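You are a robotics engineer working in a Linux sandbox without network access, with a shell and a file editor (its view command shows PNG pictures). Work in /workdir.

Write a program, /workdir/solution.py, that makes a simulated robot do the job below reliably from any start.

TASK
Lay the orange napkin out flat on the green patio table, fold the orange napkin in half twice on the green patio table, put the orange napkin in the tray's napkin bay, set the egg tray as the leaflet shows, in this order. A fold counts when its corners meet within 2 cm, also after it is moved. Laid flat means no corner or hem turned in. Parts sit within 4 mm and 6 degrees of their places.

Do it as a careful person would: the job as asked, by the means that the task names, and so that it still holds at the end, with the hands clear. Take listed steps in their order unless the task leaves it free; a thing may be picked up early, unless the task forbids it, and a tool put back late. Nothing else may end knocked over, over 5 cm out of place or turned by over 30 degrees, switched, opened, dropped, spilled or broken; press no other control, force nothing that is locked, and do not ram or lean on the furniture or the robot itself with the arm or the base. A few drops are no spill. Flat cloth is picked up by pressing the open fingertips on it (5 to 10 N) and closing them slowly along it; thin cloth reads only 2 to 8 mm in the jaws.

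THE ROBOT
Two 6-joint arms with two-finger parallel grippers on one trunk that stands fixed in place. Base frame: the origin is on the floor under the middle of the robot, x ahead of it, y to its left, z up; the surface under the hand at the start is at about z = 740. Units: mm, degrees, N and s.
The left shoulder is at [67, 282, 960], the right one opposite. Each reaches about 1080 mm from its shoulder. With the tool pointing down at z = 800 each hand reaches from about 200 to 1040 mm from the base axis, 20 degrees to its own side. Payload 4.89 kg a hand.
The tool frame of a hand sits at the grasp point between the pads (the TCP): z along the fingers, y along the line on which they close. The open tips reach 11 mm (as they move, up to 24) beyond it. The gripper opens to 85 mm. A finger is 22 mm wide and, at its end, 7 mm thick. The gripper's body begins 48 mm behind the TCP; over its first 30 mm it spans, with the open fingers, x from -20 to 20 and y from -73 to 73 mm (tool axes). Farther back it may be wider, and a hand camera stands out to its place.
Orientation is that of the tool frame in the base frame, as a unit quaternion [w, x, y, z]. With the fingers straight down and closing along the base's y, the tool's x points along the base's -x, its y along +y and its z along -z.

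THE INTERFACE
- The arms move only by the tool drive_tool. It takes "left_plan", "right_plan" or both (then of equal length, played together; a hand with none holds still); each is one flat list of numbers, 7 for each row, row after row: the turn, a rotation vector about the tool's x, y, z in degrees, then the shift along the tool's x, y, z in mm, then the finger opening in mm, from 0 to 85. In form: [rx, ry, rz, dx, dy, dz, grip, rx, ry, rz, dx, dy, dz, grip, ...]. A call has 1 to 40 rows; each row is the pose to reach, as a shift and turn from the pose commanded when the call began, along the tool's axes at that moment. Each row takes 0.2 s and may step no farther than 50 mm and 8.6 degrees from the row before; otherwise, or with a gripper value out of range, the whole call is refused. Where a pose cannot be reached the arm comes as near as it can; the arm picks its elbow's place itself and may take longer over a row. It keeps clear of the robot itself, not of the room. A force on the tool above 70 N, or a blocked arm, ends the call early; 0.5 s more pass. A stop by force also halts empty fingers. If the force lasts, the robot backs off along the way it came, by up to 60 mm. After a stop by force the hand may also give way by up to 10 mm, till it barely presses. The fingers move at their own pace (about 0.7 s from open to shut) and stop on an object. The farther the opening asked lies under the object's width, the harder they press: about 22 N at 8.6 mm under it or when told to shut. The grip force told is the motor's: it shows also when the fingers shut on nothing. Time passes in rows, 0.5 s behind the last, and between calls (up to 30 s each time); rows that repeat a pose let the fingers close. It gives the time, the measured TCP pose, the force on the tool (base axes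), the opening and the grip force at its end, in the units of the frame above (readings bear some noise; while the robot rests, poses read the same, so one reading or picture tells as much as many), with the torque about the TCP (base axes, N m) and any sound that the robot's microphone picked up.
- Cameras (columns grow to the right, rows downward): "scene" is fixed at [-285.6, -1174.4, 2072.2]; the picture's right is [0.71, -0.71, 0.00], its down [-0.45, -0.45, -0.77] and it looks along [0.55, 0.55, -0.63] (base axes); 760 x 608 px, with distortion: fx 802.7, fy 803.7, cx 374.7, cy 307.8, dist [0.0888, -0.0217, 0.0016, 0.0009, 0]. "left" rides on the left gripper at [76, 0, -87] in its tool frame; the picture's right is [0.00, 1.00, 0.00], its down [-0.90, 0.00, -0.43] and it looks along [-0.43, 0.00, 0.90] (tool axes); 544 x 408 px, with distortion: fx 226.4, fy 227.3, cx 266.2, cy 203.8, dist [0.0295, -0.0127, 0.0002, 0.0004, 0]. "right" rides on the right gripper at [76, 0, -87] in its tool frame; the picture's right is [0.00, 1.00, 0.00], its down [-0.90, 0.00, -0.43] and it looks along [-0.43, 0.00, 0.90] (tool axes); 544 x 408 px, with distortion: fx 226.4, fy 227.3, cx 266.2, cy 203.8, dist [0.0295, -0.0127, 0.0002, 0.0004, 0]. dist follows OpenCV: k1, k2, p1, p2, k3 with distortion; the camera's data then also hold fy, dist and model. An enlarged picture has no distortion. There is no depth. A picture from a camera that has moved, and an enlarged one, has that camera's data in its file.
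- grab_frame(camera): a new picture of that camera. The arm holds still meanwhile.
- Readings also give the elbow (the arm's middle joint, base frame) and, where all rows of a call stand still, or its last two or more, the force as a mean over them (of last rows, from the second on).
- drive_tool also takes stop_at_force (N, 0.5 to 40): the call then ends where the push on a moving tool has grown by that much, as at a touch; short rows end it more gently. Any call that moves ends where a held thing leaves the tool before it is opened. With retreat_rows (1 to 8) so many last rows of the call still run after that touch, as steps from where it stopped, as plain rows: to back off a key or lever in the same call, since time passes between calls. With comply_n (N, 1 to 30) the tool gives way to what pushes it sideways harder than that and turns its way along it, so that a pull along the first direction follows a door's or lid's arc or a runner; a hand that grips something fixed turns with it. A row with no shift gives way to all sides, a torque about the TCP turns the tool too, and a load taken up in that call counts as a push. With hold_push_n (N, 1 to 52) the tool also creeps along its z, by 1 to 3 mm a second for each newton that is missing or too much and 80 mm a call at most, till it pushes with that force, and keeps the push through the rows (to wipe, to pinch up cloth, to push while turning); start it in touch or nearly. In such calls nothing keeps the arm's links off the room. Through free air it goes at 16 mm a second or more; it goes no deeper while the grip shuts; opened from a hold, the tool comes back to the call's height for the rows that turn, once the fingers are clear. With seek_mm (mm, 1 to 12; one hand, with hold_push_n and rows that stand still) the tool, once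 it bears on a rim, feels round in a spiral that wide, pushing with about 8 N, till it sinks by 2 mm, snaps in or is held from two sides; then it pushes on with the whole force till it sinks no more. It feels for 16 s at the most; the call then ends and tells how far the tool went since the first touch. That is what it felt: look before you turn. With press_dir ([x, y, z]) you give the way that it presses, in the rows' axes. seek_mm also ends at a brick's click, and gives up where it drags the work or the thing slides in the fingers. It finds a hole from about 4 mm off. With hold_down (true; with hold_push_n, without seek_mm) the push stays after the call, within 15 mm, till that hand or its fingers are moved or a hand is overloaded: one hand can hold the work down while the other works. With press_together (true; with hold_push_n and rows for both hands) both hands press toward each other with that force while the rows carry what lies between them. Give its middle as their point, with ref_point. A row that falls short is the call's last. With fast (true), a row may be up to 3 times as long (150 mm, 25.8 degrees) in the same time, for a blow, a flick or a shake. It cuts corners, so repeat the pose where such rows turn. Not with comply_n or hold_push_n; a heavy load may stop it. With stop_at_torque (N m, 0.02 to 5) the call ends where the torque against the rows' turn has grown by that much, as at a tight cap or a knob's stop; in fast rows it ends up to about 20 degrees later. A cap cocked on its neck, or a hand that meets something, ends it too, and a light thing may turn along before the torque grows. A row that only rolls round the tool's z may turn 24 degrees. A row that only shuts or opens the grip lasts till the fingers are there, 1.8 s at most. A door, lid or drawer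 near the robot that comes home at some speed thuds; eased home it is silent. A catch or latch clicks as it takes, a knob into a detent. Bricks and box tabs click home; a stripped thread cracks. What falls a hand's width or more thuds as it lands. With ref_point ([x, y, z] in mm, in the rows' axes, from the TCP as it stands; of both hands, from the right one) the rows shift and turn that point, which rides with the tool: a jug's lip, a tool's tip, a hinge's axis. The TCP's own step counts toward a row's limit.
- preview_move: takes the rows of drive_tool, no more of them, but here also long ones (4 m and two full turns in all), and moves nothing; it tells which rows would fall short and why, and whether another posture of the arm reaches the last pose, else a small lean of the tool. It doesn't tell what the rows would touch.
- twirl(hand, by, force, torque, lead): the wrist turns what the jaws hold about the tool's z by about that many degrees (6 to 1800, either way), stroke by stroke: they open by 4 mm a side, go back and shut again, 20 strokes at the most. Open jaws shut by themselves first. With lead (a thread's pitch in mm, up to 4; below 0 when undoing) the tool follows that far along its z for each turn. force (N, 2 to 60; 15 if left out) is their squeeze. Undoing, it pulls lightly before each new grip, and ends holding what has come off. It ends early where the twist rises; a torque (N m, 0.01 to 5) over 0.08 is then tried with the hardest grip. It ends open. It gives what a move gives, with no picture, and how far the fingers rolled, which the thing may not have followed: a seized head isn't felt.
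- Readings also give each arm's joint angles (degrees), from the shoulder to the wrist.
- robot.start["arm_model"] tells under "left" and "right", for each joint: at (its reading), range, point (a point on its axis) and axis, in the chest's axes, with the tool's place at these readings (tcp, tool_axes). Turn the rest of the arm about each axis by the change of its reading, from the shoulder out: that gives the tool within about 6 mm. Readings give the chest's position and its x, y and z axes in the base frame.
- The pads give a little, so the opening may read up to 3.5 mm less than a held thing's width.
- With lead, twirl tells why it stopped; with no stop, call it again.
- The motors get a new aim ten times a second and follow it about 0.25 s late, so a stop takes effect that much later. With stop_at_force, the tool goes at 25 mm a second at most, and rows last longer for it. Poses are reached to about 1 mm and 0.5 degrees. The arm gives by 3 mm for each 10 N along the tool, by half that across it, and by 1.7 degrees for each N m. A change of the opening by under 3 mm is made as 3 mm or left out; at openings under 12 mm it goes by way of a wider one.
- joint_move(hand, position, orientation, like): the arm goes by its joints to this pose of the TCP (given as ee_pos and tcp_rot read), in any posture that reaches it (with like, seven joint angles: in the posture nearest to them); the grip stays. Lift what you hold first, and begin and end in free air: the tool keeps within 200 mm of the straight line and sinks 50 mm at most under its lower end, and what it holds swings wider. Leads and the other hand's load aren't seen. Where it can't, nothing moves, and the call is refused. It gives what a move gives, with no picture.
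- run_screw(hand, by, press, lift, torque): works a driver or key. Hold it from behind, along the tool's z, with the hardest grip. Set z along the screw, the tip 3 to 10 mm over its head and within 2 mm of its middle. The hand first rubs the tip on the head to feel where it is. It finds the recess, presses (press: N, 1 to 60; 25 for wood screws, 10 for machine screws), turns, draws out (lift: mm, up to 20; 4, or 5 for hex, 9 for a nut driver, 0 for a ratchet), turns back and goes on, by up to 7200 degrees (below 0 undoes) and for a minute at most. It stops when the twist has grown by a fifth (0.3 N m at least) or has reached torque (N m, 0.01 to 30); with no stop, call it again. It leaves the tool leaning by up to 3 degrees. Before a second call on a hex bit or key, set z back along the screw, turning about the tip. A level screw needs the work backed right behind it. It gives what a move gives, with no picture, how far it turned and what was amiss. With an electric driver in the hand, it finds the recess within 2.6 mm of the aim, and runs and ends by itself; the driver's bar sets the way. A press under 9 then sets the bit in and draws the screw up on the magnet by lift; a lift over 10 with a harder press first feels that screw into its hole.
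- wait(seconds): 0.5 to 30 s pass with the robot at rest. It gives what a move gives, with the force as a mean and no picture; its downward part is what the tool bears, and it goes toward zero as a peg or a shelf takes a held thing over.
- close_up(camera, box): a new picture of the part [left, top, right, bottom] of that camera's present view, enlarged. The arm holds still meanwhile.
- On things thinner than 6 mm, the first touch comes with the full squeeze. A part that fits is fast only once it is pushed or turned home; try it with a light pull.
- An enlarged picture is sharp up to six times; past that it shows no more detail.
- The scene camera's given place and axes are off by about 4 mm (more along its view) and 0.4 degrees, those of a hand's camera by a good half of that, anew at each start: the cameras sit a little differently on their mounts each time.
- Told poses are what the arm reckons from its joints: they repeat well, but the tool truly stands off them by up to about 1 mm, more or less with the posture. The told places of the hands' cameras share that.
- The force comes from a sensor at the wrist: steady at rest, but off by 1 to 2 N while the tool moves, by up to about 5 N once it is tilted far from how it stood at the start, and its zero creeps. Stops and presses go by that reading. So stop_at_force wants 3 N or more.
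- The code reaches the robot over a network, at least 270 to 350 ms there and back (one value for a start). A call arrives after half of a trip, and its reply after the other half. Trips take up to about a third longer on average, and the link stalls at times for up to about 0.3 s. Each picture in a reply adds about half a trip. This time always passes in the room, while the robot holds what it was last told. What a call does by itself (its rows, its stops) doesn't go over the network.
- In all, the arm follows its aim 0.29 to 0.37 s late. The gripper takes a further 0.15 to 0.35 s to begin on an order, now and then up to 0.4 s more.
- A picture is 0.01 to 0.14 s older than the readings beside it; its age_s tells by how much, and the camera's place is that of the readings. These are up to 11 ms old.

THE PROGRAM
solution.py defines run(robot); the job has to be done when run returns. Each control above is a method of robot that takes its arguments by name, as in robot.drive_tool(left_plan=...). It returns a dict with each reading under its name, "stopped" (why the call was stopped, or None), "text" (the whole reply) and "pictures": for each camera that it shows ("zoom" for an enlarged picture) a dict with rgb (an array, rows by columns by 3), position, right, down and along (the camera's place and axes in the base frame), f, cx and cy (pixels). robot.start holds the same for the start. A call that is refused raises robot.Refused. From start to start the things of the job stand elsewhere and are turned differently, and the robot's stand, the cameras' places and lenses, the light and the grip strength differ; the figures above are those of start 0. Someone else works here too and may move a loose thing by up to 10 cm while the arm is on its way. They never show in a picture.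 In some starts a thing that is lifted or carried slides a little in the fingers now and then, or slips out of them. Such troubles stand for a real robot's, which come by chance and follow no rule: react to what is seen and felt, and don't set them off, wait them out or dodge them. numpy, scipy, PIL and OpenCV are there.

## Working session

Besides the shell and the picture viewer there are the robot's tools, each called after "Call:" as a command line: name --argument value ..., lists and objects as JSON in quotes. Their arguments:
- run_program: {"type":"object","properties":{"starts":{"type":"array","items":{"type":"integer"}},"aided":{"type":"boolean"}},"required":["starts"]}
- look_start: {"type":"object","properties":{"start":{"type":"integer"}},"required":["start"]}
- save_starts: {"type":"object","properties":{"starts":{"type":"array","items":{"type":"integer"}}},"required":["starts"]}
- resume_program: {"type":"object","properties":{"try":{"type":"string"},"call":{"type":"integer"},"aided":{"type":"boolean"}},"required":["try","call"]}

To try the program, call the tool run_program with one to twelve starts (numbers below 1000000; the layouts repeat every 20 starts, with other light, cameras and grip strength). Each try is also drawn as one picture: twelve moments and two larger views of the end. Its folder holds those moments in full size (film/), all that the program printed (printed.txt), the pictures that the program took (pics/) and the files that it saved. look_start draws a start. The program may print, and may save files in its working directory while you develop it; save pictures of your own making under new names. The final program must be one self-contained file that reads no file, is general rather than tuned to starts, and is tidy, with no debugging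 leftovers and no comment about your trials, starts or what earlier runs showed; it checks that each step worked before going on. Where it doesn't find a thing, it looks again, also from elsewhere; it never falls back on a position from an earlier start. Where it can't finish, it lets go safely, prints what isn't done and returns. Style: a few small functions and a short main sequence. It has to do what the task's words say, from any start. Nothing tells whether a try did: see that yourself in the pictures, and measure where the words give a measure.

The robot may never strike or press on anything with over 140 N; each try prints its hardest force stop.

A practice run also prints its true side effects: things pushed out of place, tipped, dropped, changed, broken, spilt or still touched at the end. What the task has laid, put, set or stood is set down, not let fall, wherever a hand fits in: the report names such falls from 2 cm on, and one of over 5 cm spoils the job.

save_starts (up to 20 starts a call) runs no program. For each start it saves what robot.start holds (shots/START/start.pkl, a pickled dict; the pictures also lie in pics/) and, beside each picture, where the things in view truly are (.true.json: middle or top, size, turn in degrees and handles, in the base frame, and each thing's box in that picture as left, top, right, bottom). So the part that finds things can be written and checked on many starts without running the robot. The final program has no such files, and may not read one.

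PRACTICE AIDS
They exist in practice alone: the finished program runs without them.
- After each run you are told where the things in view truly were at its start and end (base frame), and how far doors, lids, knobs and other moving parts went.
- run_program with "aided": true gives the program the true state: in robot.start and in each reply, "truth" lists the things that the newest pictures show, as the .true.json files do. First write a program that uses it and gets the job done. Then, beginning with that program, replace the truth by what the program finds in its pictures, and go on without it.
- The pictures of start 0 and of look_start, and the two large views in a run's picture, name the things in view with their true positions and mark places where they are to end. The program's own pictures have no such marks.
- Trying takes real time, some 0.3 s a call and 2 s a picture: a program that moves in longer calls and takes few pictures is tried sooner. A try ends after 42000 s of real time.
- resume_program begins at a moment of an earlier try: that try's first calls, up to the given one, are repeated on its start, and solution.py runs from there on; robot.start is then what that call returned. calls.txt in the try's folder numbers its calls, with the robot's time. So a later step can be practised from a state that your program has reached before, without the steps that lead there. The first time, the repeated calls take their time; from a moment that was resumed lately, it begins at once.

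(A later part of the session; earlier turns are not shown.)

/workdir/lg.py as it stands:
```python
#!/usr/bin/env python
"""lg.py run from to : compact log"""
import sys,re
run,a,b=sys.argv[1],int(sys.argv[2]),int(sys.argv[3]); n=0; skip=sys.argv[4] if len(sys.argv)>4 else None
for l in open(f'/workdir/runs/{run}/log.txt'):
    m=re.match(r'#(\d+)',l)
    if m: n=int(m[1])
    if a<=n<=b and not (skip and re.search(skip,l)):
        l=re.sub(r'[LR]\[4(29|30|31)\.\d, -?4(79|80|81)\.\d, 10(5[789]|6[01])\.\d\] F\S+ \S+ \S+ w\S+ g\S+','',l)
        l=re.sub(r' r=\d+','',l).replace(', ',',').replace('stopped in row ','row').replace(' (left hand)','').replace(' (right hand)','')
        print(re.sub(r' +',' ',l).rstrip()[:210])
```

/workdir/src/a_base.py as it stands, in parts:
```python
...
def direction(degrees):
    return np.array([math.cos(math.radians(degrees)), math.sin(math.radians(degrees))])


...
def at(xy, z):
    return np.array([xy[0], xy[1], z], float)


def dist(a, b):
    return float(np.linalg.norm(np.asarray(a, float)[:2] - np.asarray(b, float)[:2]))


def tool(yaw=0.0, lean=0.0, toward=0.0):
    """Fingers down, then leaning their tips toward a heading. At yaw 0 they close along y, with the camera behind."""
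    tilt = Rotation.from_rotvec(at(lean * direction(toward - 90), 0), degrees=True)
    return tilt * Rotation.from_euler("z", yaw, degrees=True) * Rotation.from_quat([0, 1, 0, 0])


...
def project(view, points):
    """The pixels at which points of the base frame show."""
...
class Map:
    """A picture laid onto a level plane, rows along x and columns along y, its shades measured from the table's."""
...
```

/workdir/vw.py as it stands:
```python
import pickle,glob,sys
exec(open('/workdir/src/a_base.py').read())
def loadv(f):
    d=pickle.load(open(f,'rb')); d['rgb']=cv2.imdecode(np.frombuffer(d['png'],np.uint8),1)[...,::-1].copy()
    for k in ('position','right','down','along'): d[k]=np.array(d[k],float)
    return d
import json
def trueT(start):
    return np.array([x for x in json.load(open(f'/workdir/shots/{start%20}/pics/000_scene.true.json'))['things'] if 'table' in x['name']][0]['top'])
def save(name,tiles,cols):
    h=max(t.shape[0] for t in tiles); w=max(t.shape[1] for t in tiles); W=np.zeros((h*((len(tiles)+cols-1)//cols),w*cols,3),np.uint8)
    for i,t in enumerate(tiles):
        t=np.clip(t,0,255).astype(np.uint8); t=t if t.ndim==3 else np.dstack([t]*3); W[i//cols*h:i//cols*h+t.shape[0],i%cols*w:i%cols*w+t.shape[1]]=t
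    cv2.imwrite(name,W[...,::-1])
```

```bash
cd /workdir; nproc; ls runs/016_start11 | head -50; ./lg.py 016_start11 0 60 | cut -c1-200 | head -70; ls runs/007_start11 | head
```

```text
2
calls.txt
film
film.png
log.txt
pics
printed.txt
solution.py
v002.pkl
v004.pkl
v006.pkl
v008.pkl
v010.pkl
v012.pkl
v014.pkl
v016.pkl
v018.pkl
v020.pkl
v022.pkl
v024.pkl
v026.pkl
v028.pkl
v030.pkl
v032.pkl
v034.pkl
v036.pkl
v038.pkl
v040.pkl
v042.pkl
v044.pkl
v046.pkl
v048.pkl
v050.pkl
v052.pkl
v054.pkl
v056.pkl
v058.pkl
v060.pkl
v062.pkl
v064.pkl
v066.pkl
v068.pkl
v070.pkl
v072.pkl
v074.pkl
v076.pkl
v078.pkl
v080.pkl
v082.pkl
v084.pkl
v086.pkl
#1 bring t=2.1 L[590.9,320.1,1221.1] F[-0.2,0.3,0.6] w85.2 g0.2
#2 find_tray grab_frame [[578,171,741],[535,85,741],[713,121,741],[654,255,743]] 0.22 798.0
#3 find_tray t=4.8 L[475.0,409.7,1002.2] F[0.0,-0.6,0.8] w85.2 g0.0
#4 find_tray grab_frame [[578,171,741],[535,85,741],[713,121,741],[654,255,743]] 0.22 798.0
site [680. 70. 740.] [-134.0,338.0] 0.0 -355.0
#5 bring t=9.0 L[468.6,483.5,890.7] F[-0.4,-0.4,0.7] w85.2 g0.1
#6 look_down close_up [[578,171,741],[535,85,741],[713,121,741],[654,255,743]] 0.22 798.0
 hole middle [461.2,411.8,742.3] [-84.8,3.8] 0.4666666666666667
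#7 bring t=15.6 L[460.1,336.4,890.3] F[-0.6,0.3,0.2] w85.2 g0.0
#8 look_down close_up [[578,171,741],[535,85,741],[713,121,741],[654,255,743]] 0.22 798.0
 hole middle [461.0,404.8,752.3] [-78.2,-6.9] 0.7333333333333333
cal {'left': array([-3.46161534,-0.10370743, 0. ]),'right': array([0.,0.,0.])}
#9 bring t=19.5 R[384.5,-199.9,999.2] F[-0.4,-0.1,-0.2] w85.2 g0.1
#10 run close_up [[578,171,741],[535,85,741],[713,121,741],[654,255,743]] 0.22 798.0
#11 bring t=22.7 R[610.9,-179.7,1203.4] F[-0.6,0.1,-0.5] w85.2 g0.0
#12 survey close_up [[578,171,741],[535,85,741],[713,121,741],[654,255,743]] 0.22 798.0
#13 bring t=26.9 R[402.3,-357.3,889.2] F[-0.4,0.2,0.0] w85.2 g0.1
#14 look_down close_up [[578,171,741],[535,85,741],[713,121,741],[654,255,743]] 0.22 798.0
 TRUE ('egg cup',[400,-439,762],0,-160.0)
 guess cup 0 [400.0,-438.2,741.6,0.0] 1.04 1.0 2.01
 guess cup 84 [389.3,-453.0,751.8,233.9] 0.84 0.26 0.9
 guess cup 84 [412.4,-450.6,741.3,321.0] 0.83 0.31 1.11
#15 bring t=33.5 R[400.9,-513.3,890.0] F[-0.1,0.5,-0.2] w85.2 g0.2
#16 look_down close_up [[578,171,741],[535,85,741],[713,121,741],[654,255,743]] 0.22 798.0
 TRUE ('egg cup',[400,-439,762],0,-160.0)
 guess cup 0 [400.0,-441.2,741.5,0.0] 1.03 1.0 2.01
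 guess cup 84 [399.1,-459.6,752.1,267.3] 0.83 0.29 0.92
 guess cup 84 [401.1,-422.9,750.3,85.9] 0.83 0.22 0.88
#17 bring t=37.5 R[397.1,-226.3,889.5] F[-0.5,-0.1,-0.1] w85.2 g0.1
#18 look_down close_up [[578,171,741],[535,85,741],[713,121,741],[654,255,743]] 0.22 798.0
#19 bring t=39.4 R[346.4,-238.7,889.2] F[-0.2,0.2,0.0] w85.2 g0.1
#20 look_down close_up [[578,171,741],[535,85,741],[713,121,741],[654,255,743]] 0.22 798.0
#21 bring t=41.2 R[307.2,-264.5,890.9] F[-0.1,0.6,-0.2] w85.2 g0.0
#22 look_down close_up [[578,171,741],[535,85,741],[713,121,741],[654,255,743]] 0.22 798.0
#23 bring t=44.7 R[610.7,-177.7,1201.9] F[0.0,0.7,-0.6] w85.2 g0.1
#24 survey close_up [[578,171,741],[535,85,741],[713,121,741],[654,255,743]] 0.22 798.0
#25 bring t=48.1 R[396.0,-226.8,891.1] F[0.0,0.4,-0.2] w85.2 g0.1
#26 look_down close_up [[578,171,741],[535,85,741],[713,121,741],[654,255,743]] 0.22 798.0
#27 bring t=50.3 R[345.5,-237.0,890.4] F[0.5,0.2,-0.3] w85.2 g0.1
#28 look_down close_up [[578,171,741],[535,85,741],[713,121,741],[654,255,743]] 0.22 798.0
#29 bring t=52.2 R[305.8,-263.5,889.5] F[-0.1,0.4,0.0] w85.2 g0.1
#30 look_down close_up [[578,171,741],[535,85,741],[713,121,741],[654,255,743]] 0.22 798.0
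#31 bring t=55.7 R[613.1,-180.2,1200.8] F[-0.5,0.7,-0.5] w85.2 g0.0
#32 survey close_up [[578,171,741],[535,85,741],[713,121,741],[654,255,743]] 0.22 798.0
#33 bring t=59.2 R[399.3,-205.3,890.1] F[0.1,0.5,-0.2] w85.2 g0.0
#34 look_down close_up [[578,171,741],[535,85,741],[713,121,741],[654,255,743]] 0.22 798.0
#35 bring t=61.1 R[353.7,-243.2,889.9] F[-0.1,0.0,-0.2] w85.2 g0.0
#36 look_down close_up [[578,171,741],[535,85,741],[713,121,741],[654,255,743]] 0.22 798.0
#37 bring t=63.0 R[313.5,-268.4,889.8] F[-0.5,0.3,-0.1] w85.2 g0.1
#38 look_down close_up [[578,171,741],[535,85,741],[713,121,741],[654,255,743]] 0.22 798.0
#39 bring t=66.6 R[611.5,-180.7,1203.5] F[-0.2,0.8,0.1] w85.2 g0.1
#40 survey close_up [[578,171,741],[535,85,741],[713,121,741],[654,255,743]] 0.22 798.0
#41 bring t=70.0 R[397.9,-207.1,890.4] F[0.0,0.3,-0.1] w85.2 g0.1
#42 look_down close_up [[578,171,741],[535,85,741],[713,121,741],[654,255,743]] 0.22 798.0
#43 bring t=71.8 R[350.9,-244.3,889.8] F[0.1,0.5,-0.3] w85.2 g0.0
#44 look_down close_up [[578,171,741],[535,85,741],[713,121,741],[654,255,743]] 0.22 798.0
#45 bring t=73.8 R[310.9,-269.8,889.9] F[0.2,0.7,-0.3] w85.2 g0.1
#46 look_down close_up [[578,171,741],[535,85,741],[713,121,741],[654,255,743]] 0.22 798.0
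#47 bring t=77.4 R[610.5,-177.7,1203.0] F[-0.1,0.6,-0.2] w85.2 g0.0
#48 survey close_up [[578,171,741],[535,85,741],[713,121,741],[654,255,743]] 0.22 798.0
#49 bring t=80.8 R[395.0,-224.0,890.5] F[-0.1,0.0,-0.2] w85.2 g0.0
#50 look_down close_up [[578,171,741],[535,85,741],[713,121,741],[654,255,743]] 0.22 798.0
#51 bring t=83.7 R[306.7,-301.5,890.0] F[0.1,0.3,-0.2] w85.2 g0.0
#52 look_down close_up [[578,171,741],[535,85,741],[713,121,741],[654,255,743]] 0.22 798.0
#53 bring t=87.0 R[296.8,-259.6,889.9] F[0.3,0.2,-0.3] w85.2 g0.0
#54 look_down close_up [[578,171,741],[535,85,741],[713,121,741],[654,255,743]] 0.22 798.0
#55 bring t=90.8 R[612.6,-180.6,1201.3] F[-0.4,0.1,-0.5] w85.2 g0.1
#56 survey close_up [[578,171,741],[535,85,741],[713,121,741],[654,255,743]] 0.22 798.0
#57 bring t=94.5 R[398.1,-205.2,891.1] F[-0.4,0.1,-0.4] w85.2 g0.0
#58 look_down close_up [[578,171,741],[535,85,741],[713,121,741],[654,255,743]] 0.22 798.0
calls.txt
film
film.png
log.txt
pics
printed.txt
solution.py
v002.pkl
v010.pkl
v014.pkl
```

View /workdir/start0/pics/000_scene.png

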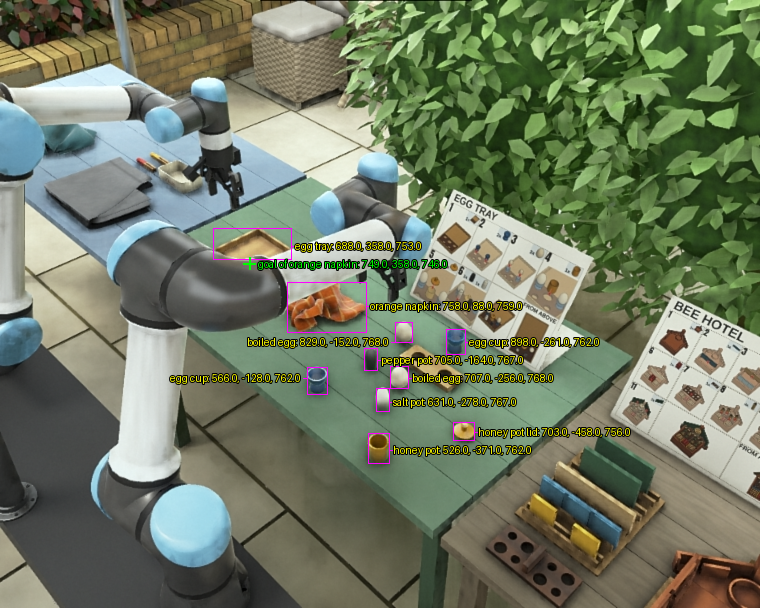

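```bash
cd /workdir; cat > /tmp/a.py <<'E'
exec(open('vw.py').read())
t=[]
for n in (12,18,20,22):
    d=loadv(f'runs/016_start11/v{n:03d}.pkl'); print(d['rgb'].shape); t.append(cv2.resize(d['rgb'],None,fx=560/d['rgb'].shape[1],fy=560/d['rgb'].shape[1]))
save('v/a.png',t,2)
t=[]
for s in (0,1,2,6,7,10,11,12,13,16,18,19):
    for f in sorted(glob.glob(f'runs/016_start{s}/v0[01]*.pkl')):
        d=loadv(f)
        if d['who'][0]=='run':
            t.append(cv2.resize(d['rgb'],None,fx=520/d['rgb'].shape[1],fy=520/d['rgb'].shape[1],interpolation=cv2.INTER_AREA)); break
save('v/b.png',t,3)
E
python /tmp/a.py
```

```text
(410, 544, 3)
(410, 544, 3)
(410, 544, 3)
(410, 544, 3)
```

View /workdir/v/a.png

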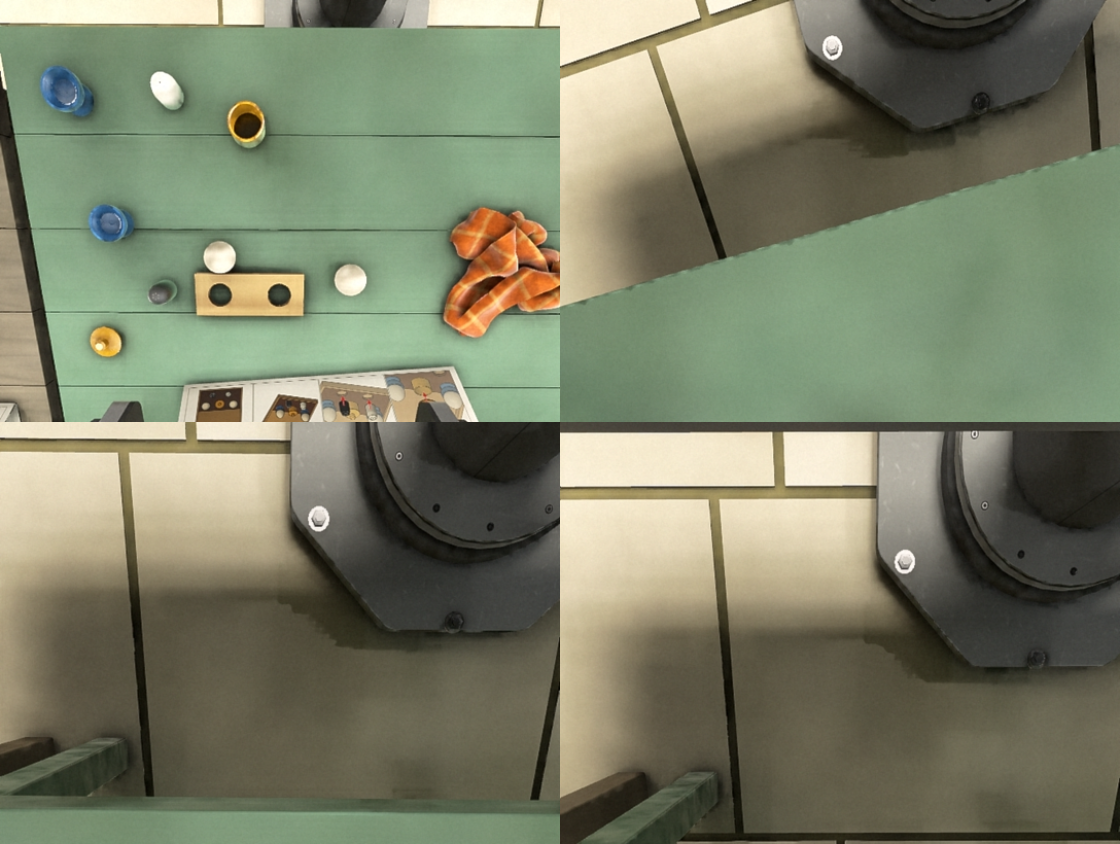

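View /workdir/v/b.png

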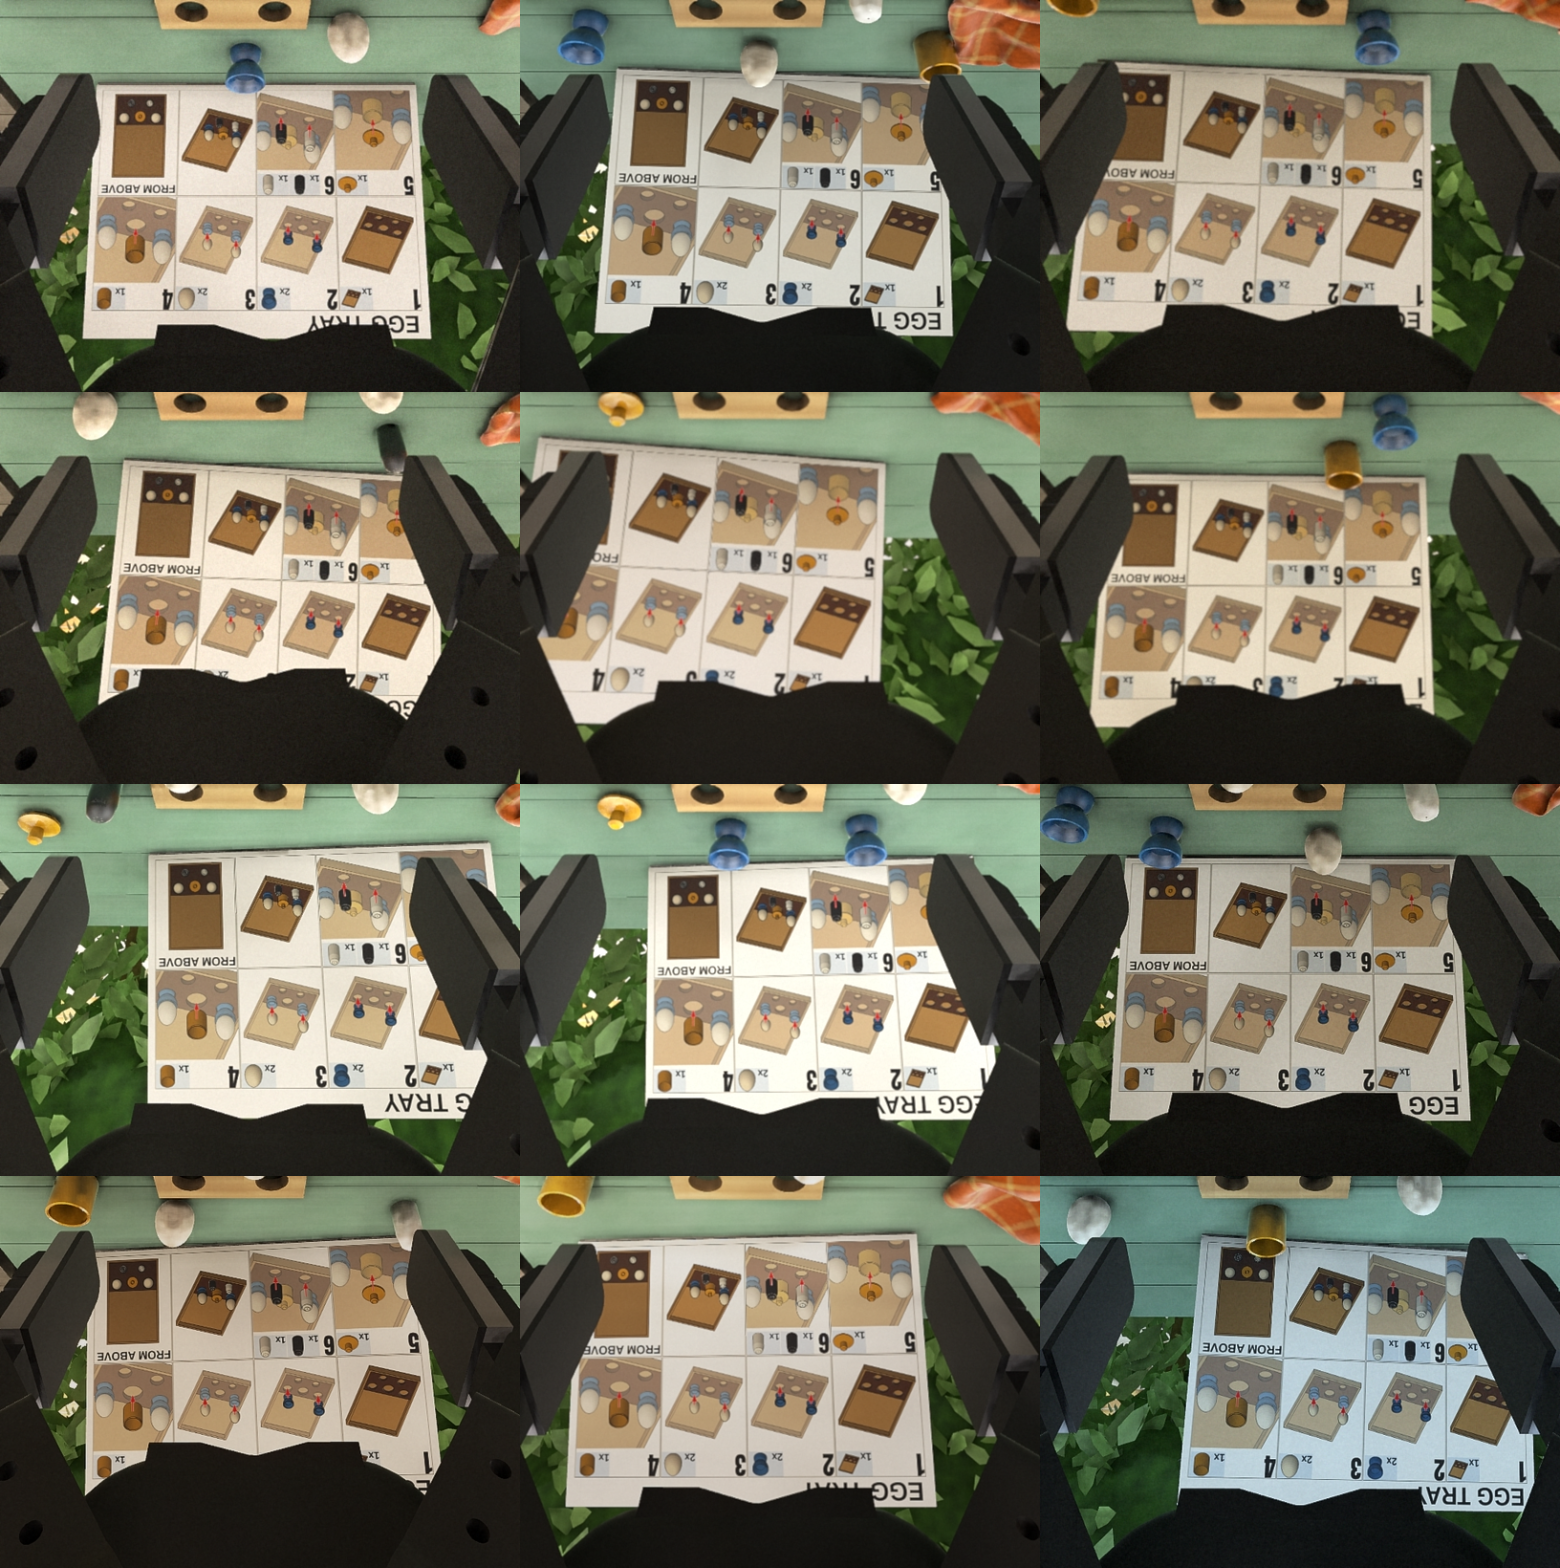

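```bash
cd /workdir; for s in 0 1 2 6 7 10 12 13 16 18 19; do echo "== $s: $(grep -B30 Traceback runs/016_start$s/log.txt | grep -E '^#|TRUE' | tail -2 | cut -c1-110 | tr '\n' ' ') $(grep -A30 Traceback runs/016_start$s/log.txt | grep -E 'line .* in ' | sed 's/.* in //' | tr '\n' ' ')"; done
cat > /tmp/a.py <<'E'
exec(open('vw.py').read())
import collections
t=collections.defaultdict(list)
for f in sorted(glob.glob(f'runs/016_start*/v*.pkl')):
    d=loadv(f)
    if d['who'][0]=='look_down':
        for x in d['truth'] or []:
            if 'tilt' in x and dist(x['centre'],d['position'])<40: t[x['name']].append((f,x))
for k in t: print(k,len(t[k]))
tiles=[]
for k in ('salt pot','pepper pot'):
    for f,x in t[k][:4]:
        d=loadv(f); print(f,x['centre'],x['size'] if 'size' in x else '',d['position']); tiles.append(cv2.resize(d['rgb'],None,fx=.7,fy=.7))
save('v/a.png',tiles,4)
tiles=[]
for s in (0,2,7,13):
    f=sorted(glob.glob(f'runs/016_start{s}/v*.pkl'))[-1]; tiles.append(loadv(f)['rgb'])
save('v/b.png',tiles,2)
E
python /tmp/a.py
```

```text
== 0: #218 bring t=500.6 r=965 L[430.5, 480.4, 1059.7] F[0.2, 0.5, 0.1] w85.1 g0.0 R[875.9, -246.7, 890.0] F[-0.4, - #219 look_down close_up [[736, 119, 741], [662, 52, 741], [827, 41, 743], [822, 161, 741]] 0.24 800.0  run set_tray set_part fetch find_part examine identify fit edges_near 
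== 1: #60 look_down close_up [[658, -47, 741], [610, -135, 742], [801, -84, 741], [722, 0, 741]] 0.28 796.0    TRUE ('egg cup', [509, -123, 762], 0, 172.0)  run set_tray set_part fetch find_part examine identify fit edges_near 
== 2: #48 bring t=107.5 r=212 L[430.4, 479.3, 1060.1] F[0.1, -0.3, 0.0] w85.3 g0.1 R[807.9, -66.5, 889.3] F[-0.7, 0. #49 look_down close_up [[568, 170, 741], [500, 118, 741], [657, 55, 741], [707, 146, 752]] 0.24 804.0  run clear_lane examine identify fit edges_near 
== 6: #80 look_down close_up [[801, 9, 741], [784, -101, 741], [921, -27, 741], [938, 55, 741]] 0.25 815.0    TRUE ('egg cup', [651, -125, 762], 0, 106.0)  run set_tray set_part fetch find_part examine identify fit edges_near 
== 7: #78 bring t=156.2 r=304 L[430.2, 479.8, 1060.6] F[-0.3, -0.4, -0.1] w85.1 g0.1 R[894.9, -118.2, 890.3] F[-0.1, #79 look_down close_up [[697, 175, 741], [626, 145, 741], [784, 44, 741], [802, 190, 750]] 0.23 812.0  run clear_lane examine identify fit edges_near 
== 10: #42 look_down close_up [[707, 221, 741], [647, 138, 746], [801, 136, 741], [855, 250, 741]] 0.27 806.0    TRUE ('salt pot', [700, -61, 767], 0, 33.0)  run clear_lane examine identify fit edges_near 
== 12: #150 look_down close_up [[668, 151, 741], [614, 88, 747], [787, 81, 743], [813, 217, 741]] 0.28 821.0    TRUE ('honey pot', [582, -277, 762], 0, -54.0)  run set_tray set_part fetch find_part examine identify fit edges_near 
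== 13: #134 look_down close_up [[587, 0, 741], [530, -61, 741], [699, -73, 751], [718, 34, 751]] 0.23 812.0    TRUE ('honey pot', [551, -443, 762], 0, -13.0)  run set_tray set_part fetch find_part examine identify fit edges_near 
== 16: #18 look_down close_up [[560, 148, 741], [507, 48, 741], [670, 57, 746], [714, 188, 741]] 0.31 803.0    TRUE ('boiled egg', [643, -198, 768], 0, -36.0)  run clear_lane examine identify fit edges_near 
== 18: #240 look_down close_up [[610, 116, 741], [546, 49, 741], [708, 30, 743], [696, 176, 741]] 0.27 801.0    TRUE ('salt pot', [429, -227, 767], 0, -73.0)  run set_tray set_part fetch find_part examine identify fit edges_near 
== 19:  
egg cup 85
boiled egg 48
pepper pot 6
honey pot lid 6
salt pot 9
honey pot 8
runs/016_start1/v027.pkl [664.0, -261.0, 767.0] [30.0, 30.0, 54.0] [ 665.9 -262.3  977.2]
runs/016_start10/v042.pkl [700.0, -61.0, 767.0] [30.0, 30.0, 54.0] [698.7 -63.4 976.4]
runs/016_start12/v036.pkl [610.0, -71.0, 767.0] [30.0, 30.0, 54.0] [611.7 -77.2 977.7]
runs/016_start12/v047.pkl [569.0, -118.0, 767.0] [30.0, 30.0, 54.0] [ 569.4 -123.9  976.8]
runs/016_start0/v036.pkl [705.0, -164.0, 767.0] [30.0, 30.0, 54.0] [ 707.8 -156.   977. ]
runs/016_start1/v018.pkl [445.0, -353.0, 767.0] [30.0, 30.0, 54.0] [ 451.6 -354.3  977.5]
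runs/016_start10/v018.pkl [586.0, -136.0, 767.0] [30.0, 30.0, 54.0] [ 586.9 -139.3  976.1]
runs/016_start18/v027.pkl [410.0, -83.0, 767.0] [30.0, 30.0, 54.0] [407.6 -84.5 977. ]
```

View /workdir/v/a.png

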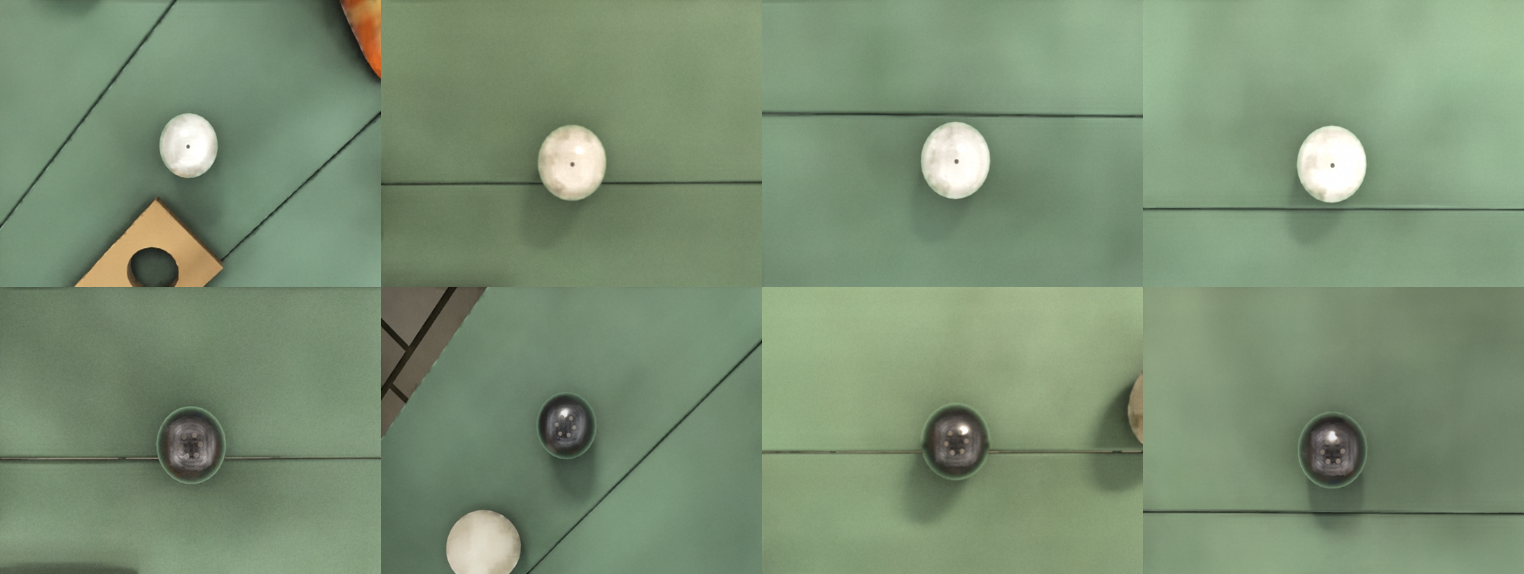

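View /workdir/v/b.png

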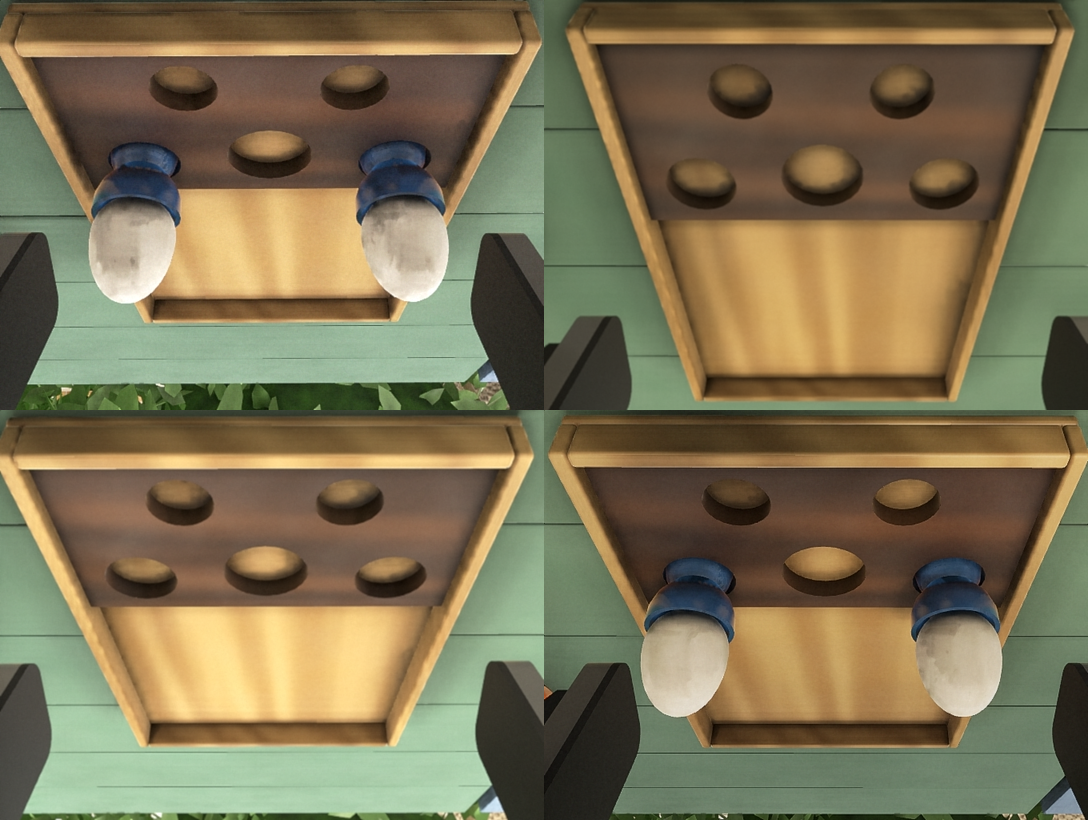

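```bash
cd /workdir; grep -h " hole " runs/016_start{19,6,0,11,13}/log.txt | cut -c1-80 | head -40
cat > /tmp/a.py <<'E'
exec(open('vw.py').read())
tiles=[]
for s in (19,6,0):
  k=0
  for f in sorted(glob.glob(f'runs/016_start{s}/v*.pkl')):
    d=loadv(f)
    if d['who']==['look_down','see_hole'] and k<4:
        k+=1; tiles.append(cv2.resize(d['rgb'],None,fx=.7,fy=.7))
save('v/a.png',tiles,4)
E
python /tmp/a.py
```

```text
   hole middle [509.4, 310.5, 748.5] [-80.9, 3.1] 0.9666666666666667
   hole middle [509.2, 305.9, 748.8] [-78.1, -3.4] 0.9333333333333333
   hole left [515.2, 377.3, 746.5] [-72.0, 72.5] 0.7555555555555555
   hole left [513.0, 374.1, 737.7] [-73.1, 67.9] 0.4111111111111111
   hole left [509.8, 381.3, 756.1] [-77.4, 72.3] 0.4444444444444444
   hole left [518.2, 376.1, 755.8] [-69.2, 68.6] 0.43333333333333335
   hole left [512.3, 380.9, 758.9] [-75.7, 72.6] 0.34444444444444444
   hole middle [661.9, 252.8, 752.8] [-77.6, -2.9] 0.7777777777777778
   hole middle [658.5, 260.9, 741.8] [-81.5, 8.1] 0.37777777777777777
   hole left [660.8, 325.0, 750.1] [-79.2, 72.2] 0.8777777777777778
   hole middle [611.0, 355.5, 747.9] [-79.0, 0.0] 0.8555555555555555
   hole middle [608.3, 359.8, 747.9] [-80.7, 4.3] 0.8666666666666667
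   hole left [615.8, 426.5, 745.4] [-70.5, 66.7] 0.7444444444444445
   hole right [615.7, 288.5, 745.3] [-72.1, -68.1] 0.9888888888888889
   hole middle [610.1, 357.2, 747.8] [-77.6, -1.3] 0.9444444444444444
   hole middle [461.2, 411.8, 742.3] [-84.8, 3.8] 0.4666666666666667
   hole middle [461.0, 404.8, 752.3] [-78.2, -6.9] 0.7333333333333333
   hole middle [509.3, 256.8, 748.8] [-78.7, -2.0] 0.8333333333333334
   hole middle [511.0, 257.6, 749.0] [-76.3, 0.8] 0.7888888888888889
   hole left [516.0, 326.5, 746.8] [-73.0, 68.9] 0.6222222222222222
   hole right [516.0, 188.3, 746.3] [-72.0, -68.2] 1.0
   hole middle [510.0, 257.4, 748.8] [-78.0, -0.8] 0.9666666666666667
```

View /workdir/v/a.png

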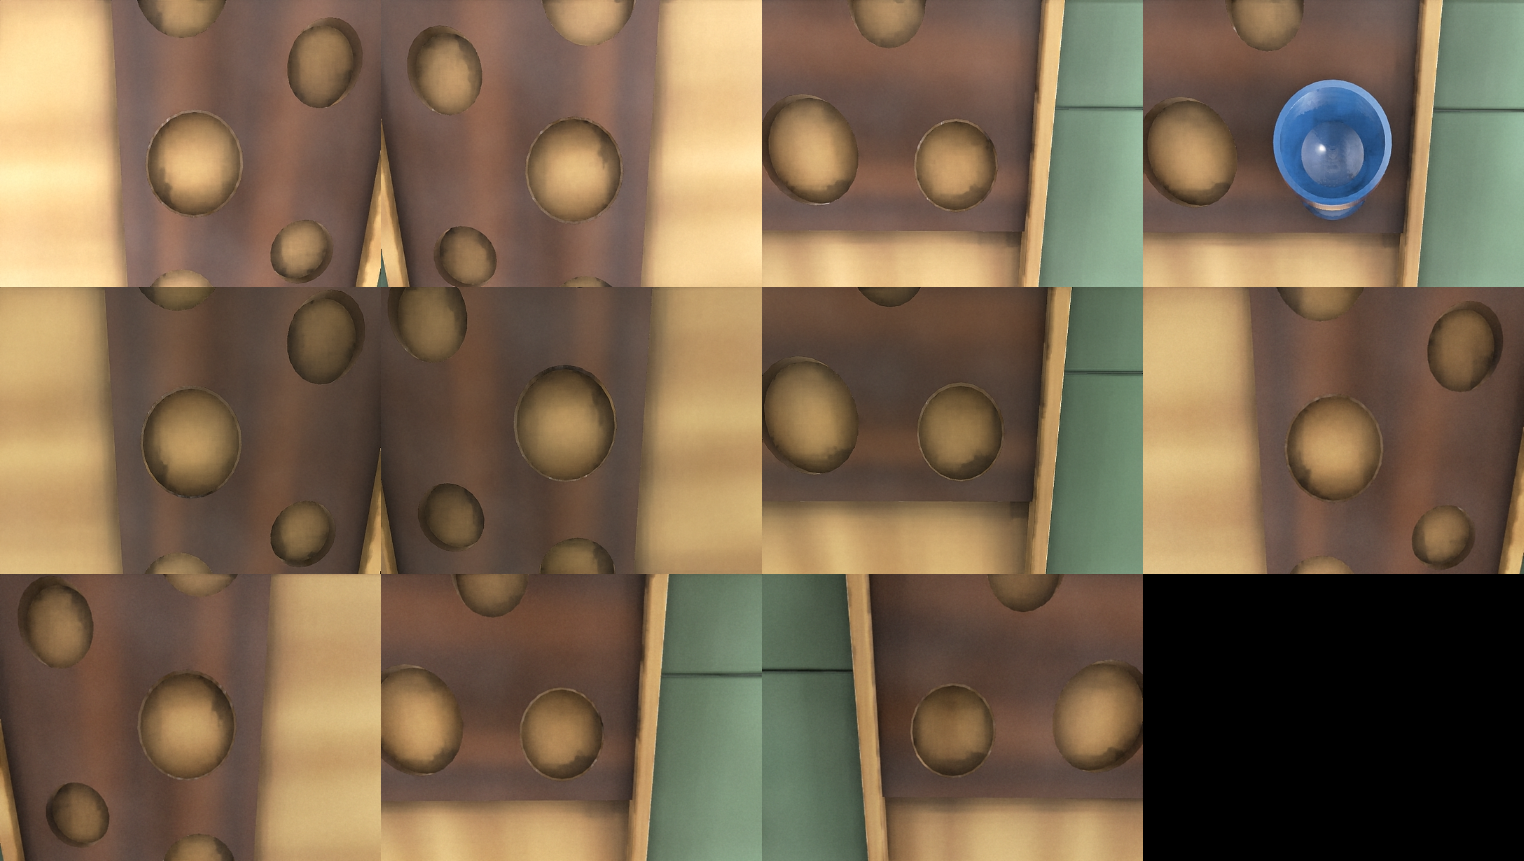

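```bash
cd /workdir; grep -h "  lower\|  placed" runs/016_start*/log.txt | cut -c1-90 | paste - - | head -40; ./lg.py 016_start19 44 70 'guess|TRUE' | cut -c1-150 | grep -A12 carry | head -40
```

```text
   lower cup 0.3 [0.7, -0.3]	   placed cup [615.4, 425.8, 747.5] [-0.4, -0.7, 1.5] 1.0
   lower cup 0.2 [0.3, -0.3]	   placed cup [616.2, 288.1, 747.2] [0.5, -0.4, 1.2] 1.0
   placed cup [615.6, 425.8, 747.6] [-0.2, -0.8, 1.6] 1.0	   lower egg 4.9 [0.4, -0.2]
   placed egg [616.2, 425.6, 778.8] [0.7, -0.1, 3.8] 1.0	   placed cup [616.5, 287.8, 747.6] [0.8, -0.7, 1.6] 1.0
   lower egg 4.8 [0.2, 0.0]	   placed egg [616.5, 287.6, 779.1] [0.0, -0.1, 4.1] 1.0
   lower cup 0.4 [0.4, 0.3]	   placed cup [616.0, 476.7, 746.6] [0.2, 0.1, 0.6] 1.0
   lower cup 0.4 [-0.1, 0.0]	   placed cup [616.2, 338.6, 746.4] [0.2, -0.2, 0.4] 1.0
   placed cup [615.7, 476.7, 746.6] [-0.1, 0.1, 0.6] 1.0	   lower egg 5.7 [-0.5, 0.3]
   placed egg [615.9, 476.9, 778.3] [0.2, 0.1, 3.3] 1.0	   placed cup [615.9, 338.6, 746.6] [-0.1, -0.1, 0.6] 1.0
   lower egg 5.3 [0.5, 0.2]	   placed egg [615.7, 338.8, 778.0] [-0.2, 0.1, 3.0] 1.0
   lower cup 0.7 [-0.0, 0.6]	   placed cup [515.4, 326.4, 748.1] [-0.6, -0.1, 2.1] 1.0
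   lower cup -0.2 [-0.4, -0.3]	   placed cup [515.6, 187.8, 748.2] [-0.4, -0.5, 2.2] 1.0
   placed cup [515.3, 326.2, 748.2] [-0.7, -0.2, 2.2] 1.0	   lower egg 4.8 [-0.0, -0.0]
   placed egg [515.8, 326.2, 779.9] [0.5, -0.0, 4.9] 1.0	   placed cup [515.7, 187.9, 748.2] [-0.3, -0.3, 2.2] 1.0
   lower egg 5.5 [0.0, 0.1]	   placed egg [515.6, 187.6, 779.9] [-0.0, -0.3, 4.9] 1.0
   lower cup -0.3 [0.5, -0.6]	   placed cup [465.4, 476.4, 746.5] [-0.0, -0.3, 0.5] 1.0
   lower cup -0.7 [0.4, -0.4]	   placed cup [465.8, 338.4, 746.2] [0.6, -0.7, 0.2] 1.0
   placed cup [465.4, 475.9, 746.5] [0.0, -0.9, 0.5] 1.0	   lower egg 5.5 [0.4, -0.1]
   placed egg [465.5, 476.2, 778.1] [0.1, 0.3, 3.1] 1.0	   placed cup [465.9, 338.6, 746.7] [0.7, -0.5, 0.7] 1.0
   lower egg 5.2 [0.2, -0.1]	   placed egg [465.9, 338.4, 778.2] [0.0, -0.2, 3.2] 1.0
   lower honey 0.9 [0.2, 0.2]	   placed honey [458.7, 408.6, 746.7] [-0.7, 0.8, 0.7] 1.0
   placed honey [458.9, 408.5, 746.4] [-0.5, 0.7, 0.4] 1.0	   lower lid 0.1 [0.2, 0.1]
   placed lid [458.6, 408.6, 782.3] [-0.2, 0.1, -0.7] 1.0	   lower cup 10.8 [0.9, -0.5]
   placed cup [513.4, 376.7, 729.7] [-1.8, -0.5, -16.3] 0.37777777777777777	
#51 carry t=118.3 R[677.1,-464.7,796.5] F[0.0,-0.1,-0.5] w42.8 g17.4
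#52 lower t=121.1 R[675.9,-465.1,778.4] F[0.6,0.1,0.7] w42.8 g17.6
#53 withdraw t=122.9 R[676.1,-465.0,777.2] F[0.2,0.3,0.0] w59.6 g0.1
#54 withdraw t=124.9 R[676.0,-464.6,890.7] F[0.1,0.0,-0.8] w59.6 g0.0
#55 bring t=128.6 R[659.5,-279.1,1202.0] F[0.0,0.3,-0.4] w85.1 g0.0
#56 survey close_up [[576,34,741],[526,-36,741],[689,-49,741],[653,80,749]] 0.2 811.0
cal {'left': array([-2.28056853,-0.07409578, 0. ]),'right': array([2.8515227 ,1.42735736,0. ])}
#57 bring t=130.5 R[661.6,-281.6,1201.7] F[0.0,0.5,-0.2] w85.1 g0.0
#58 survey close_up [[576,34,741],[526,-36,741],[689,-49,741],[653,80,749]] 0.2 811.0
#59 bring t=133.9 L[594.9,376.4,890.8] F[-0.1,-0.1,0.4] w85.1 g0.1
#60 look_down close_up [[576,34,741],[526,-36,741],[689,-49,741],[653,80,749]] 0.2 811.0
 hole left [515.2,377.3,746.5] [-72.0,72.5] 0.7555555555555555
#61 bring t=137.3 R[669.8,-292.5,889.0] F[0.1,0.1,-0.4] w85.1 g0.0
--
#66 carry t=148.9 R[480.3,-114.9,809.8] F[0.2,0.0,-0.9] w45.5 g18.1
#67 lower t=152.0 R[480.0,-115.1,791.2] F[0.2,-0.4,0.0] w45.5 g17.8 STOP row9: touch
#68 withdraw t=153.6 R[480.0,-115.1,791.2] F[0.0,-0.4,0.0] w61.9 g0.1
#69 withdraw t=155.4 R[480.4,-114.7,890.3] F[0.0,-0.3,-0.2] w61.9 g0.1
#70 bring t=160.4 L[559.3,-113.4,889.1] F[0.0,-0.1,0.2] w85.1 g0.1
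```

```bash
cd /workdir; cat > /tmp/h.py <<'E'
exec(open('vw.py').read())
INSERT_Z,TRAY_FLOOR_Z=758.,746.
def find_hole(view, xy, radius):
    score = 0
    ring = np.array([direction(turn) for turn in range(0, 360, 5)])
    for z in (INSERT_Z, TRAY_FLOOR_Z):
        plan = Map(view, xy - 40, xy + 40, z, 0.2)
        image = np.dstack([plan.red, plan.blue, 0.4*plan.light])
        spots = plan.xy[140:261, 140:261]
        for out in ring:
            (a, b), (c, d) = (np.round(r * out / 0.2).astype(int) + 140 for r in (radius - 0.5, radius + 0.5))
            score = score + np.minimum(np.linalg.norm(image[a:a + 121, b:b + 121] - image[c:c + 121, d:d + 121], axis=2), 0.15)
    score = cv2.GaussianBlur(score, (0,0), 1)
    return spots.reshape(-1, 2)[score.argmax()], score.max() / len(ring), np.median(score)/len(ring)
H={"left": (-72, 69, 20), "right": (-72, -69, 20), "middle": (-78, 0, 23), "fl": (-134, 40, 16), "fr": (-134, -40, 16)}
for s in (0,1,2,6,7,10,11,12,13,16,18,19):
    T=trueT(s); C=T[:2]+[-142,338]; out=[]; err=np.zeros(3); first=None
    for f in sorted(glob.glob(f'runs/016_start{s}/v*.pkl')):
        d=loadv(f)
        if d['who']!=['look_down','see_hole']: continue
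        d['green']=np.zeros(3,np.float32); rot=Rotation.from_quat(np.roll(d['tcp']['left'][1],-1))
        d['position']=d['position']-rot.apply(err)
        k=min(H,key=lambda k:dist(C+H[k][:2],d['position'])); true=C+H[k][:2]
        xy,sc,md=find_hole(d,d['position'][:2],H[k][2])
        out.append(f"{k[:2]}{np.round(xy-true,1).tolist()} {sc:.2f}/{md:.2f}")
        if len(out)==1: first=xy
        if len(out)==2: err=tool(90).inv().apply(at((first-xy)/2,0)); out.append('mean'+str(np.round((first+xy)/2-true,1)))
    print(s,*out[:8])
E
time python /tmp/h.py
```

```text
0 mi[0.9, -2.4] 0.24/0.06 mi[-1.7, 1.8] 0.25/0.06 mean[-0.4 -0.3] le[-0.2, -0.4] 0.26/0.07 ri[-0.3, -0.6] 0.26/0.07 mi[0.1, -0.8] 0.25/0.07
1 mi[1.4, 0.5] 0.20/0.06 mi[0.9, 0.1] 0.18/0.05 mean[1.1 0.3] le[0.9, 0.0] 0.21/0.05
2 mi[-1.6, 0.8] 0.23/0.05 mi[0.6, -0.9] 0.23/0.05 mean[-0.5 -0.1]
6 mi[1.4, -4.7] 0.21/0.06 mi[-0.8, 5.2] 0.21/0.05 mean[0.3 0.2] le[-0.6, -1.0] 0.25/0.06
7 mi[1.9, -1.3] 0.20/0.05 mi[-3.1, 1.4] 0.21/0.05 mean[-0.6  0. ]
10 mi[-1.1, 0.5] 0.19/0.05 mi[0.7, 1.4] 0.20/0.05 mean[-0.2  0.9]
11 mi[-0.6, 3.0] 0.20/0.05 mi[0.3, -3.0] 0.21/0.05 mean[-0.2 -0. ]
12 mi[1.2, -1.3] 0.24/0.05 mi[-1.3, 1.1] 0.23/0.05 mean[-0.  -0.1] le[-0.1, -0.2] 0.25/0.05 ri[0.1, -0.2] 0.26/0.05 mi[0.1, -0.1] 0.25/0.05
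13 mi[-0.6, -1.3] 0.24/0.06 mi[1.0, -0.3] 0.23/0.06 mean[ 0.2 -0.8] le[0.2, -0.4] 0.25/0.06 ri[0.2, -0.6] 0.27/0.07 mi[-0.0, -0.5] 0.25/0.06
16 mi[1.2, 0.5] 0.23/0.05 mi[-0.8, -1.2] 0.23/0.05 mean[ 0.2 -0.4]
18 mi[0.1, 1.9] 0.26/0.05 mi[-1.2, -2.3] 0.24/0.05 mean[-0.6 -0.2] le[-0.6, -0.1] 0.24/0.05 ri[-0.7, 0.1] 0.26/0.05 mi[-0.8, -0.2] 0.27/0.06 fl[-0.6, -0.0] 0.27/0.05
19 mi[-0.8, 2.6] 0.23/0.05 mi[-0.8, -2.2] 0.23/0.05 mean[-0.8  0.2] le[-1.0, 0.1] 0.26/0.06 le[-0.4, -0.4] 0.18/0.11 le[-4.9, -6.3] 0.17/0.10 le[-5.6, -5.8] 0.18/0.10 le[-5.3, -5.8] 0.18/0.10
real	0m4.836s
user	0m4.572s
sys	0m0.493s
```

```bash
cd /workdir
cat > /tmp/a.py <<'E'
exec(open('vw.py').read())
tiles=[]
for s in (0,6,10,11,13,19):
    T=trueT(s); row=[]
    for f in sorted(glob.glob(f'runs/007_start{s}/v*.pkl')):
        d=loadv(f)
        if d.get('cam')=='scene': continue
        xy=np.stack(np.meshgrid(np.arange(T[0]+160,T[0]-400,-3.),np.arange(T[1]+300,T[1]-300,-3.),indexing='ij'),-1)
        px=project(d,np.dstack([xy,np.full(xy.shape[:2],740.)])).astype(np.float32)
        im=cv2.remap(d['rgb'],px,None,cv2.INTER_AREA); cv2.putText(im,f'{s}:{f[-7:-4]}',(2,12),0,.45,(255,255,0),1); row.append(im)
    row=row[:8]; tiles+=row+[row[0]*0]*(8-len(row))
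save('v/a.png',tiles,8)
E
python /tmp/a.py; sed -n 1,200p kin.py | grep -n "^def\|^#" 
```

```text
5:def fk(hand,q):
13:def ik(hand,pos,rot,q=None):
24:def capsules(hand,q):
29:def clearance(ql,qr):
```

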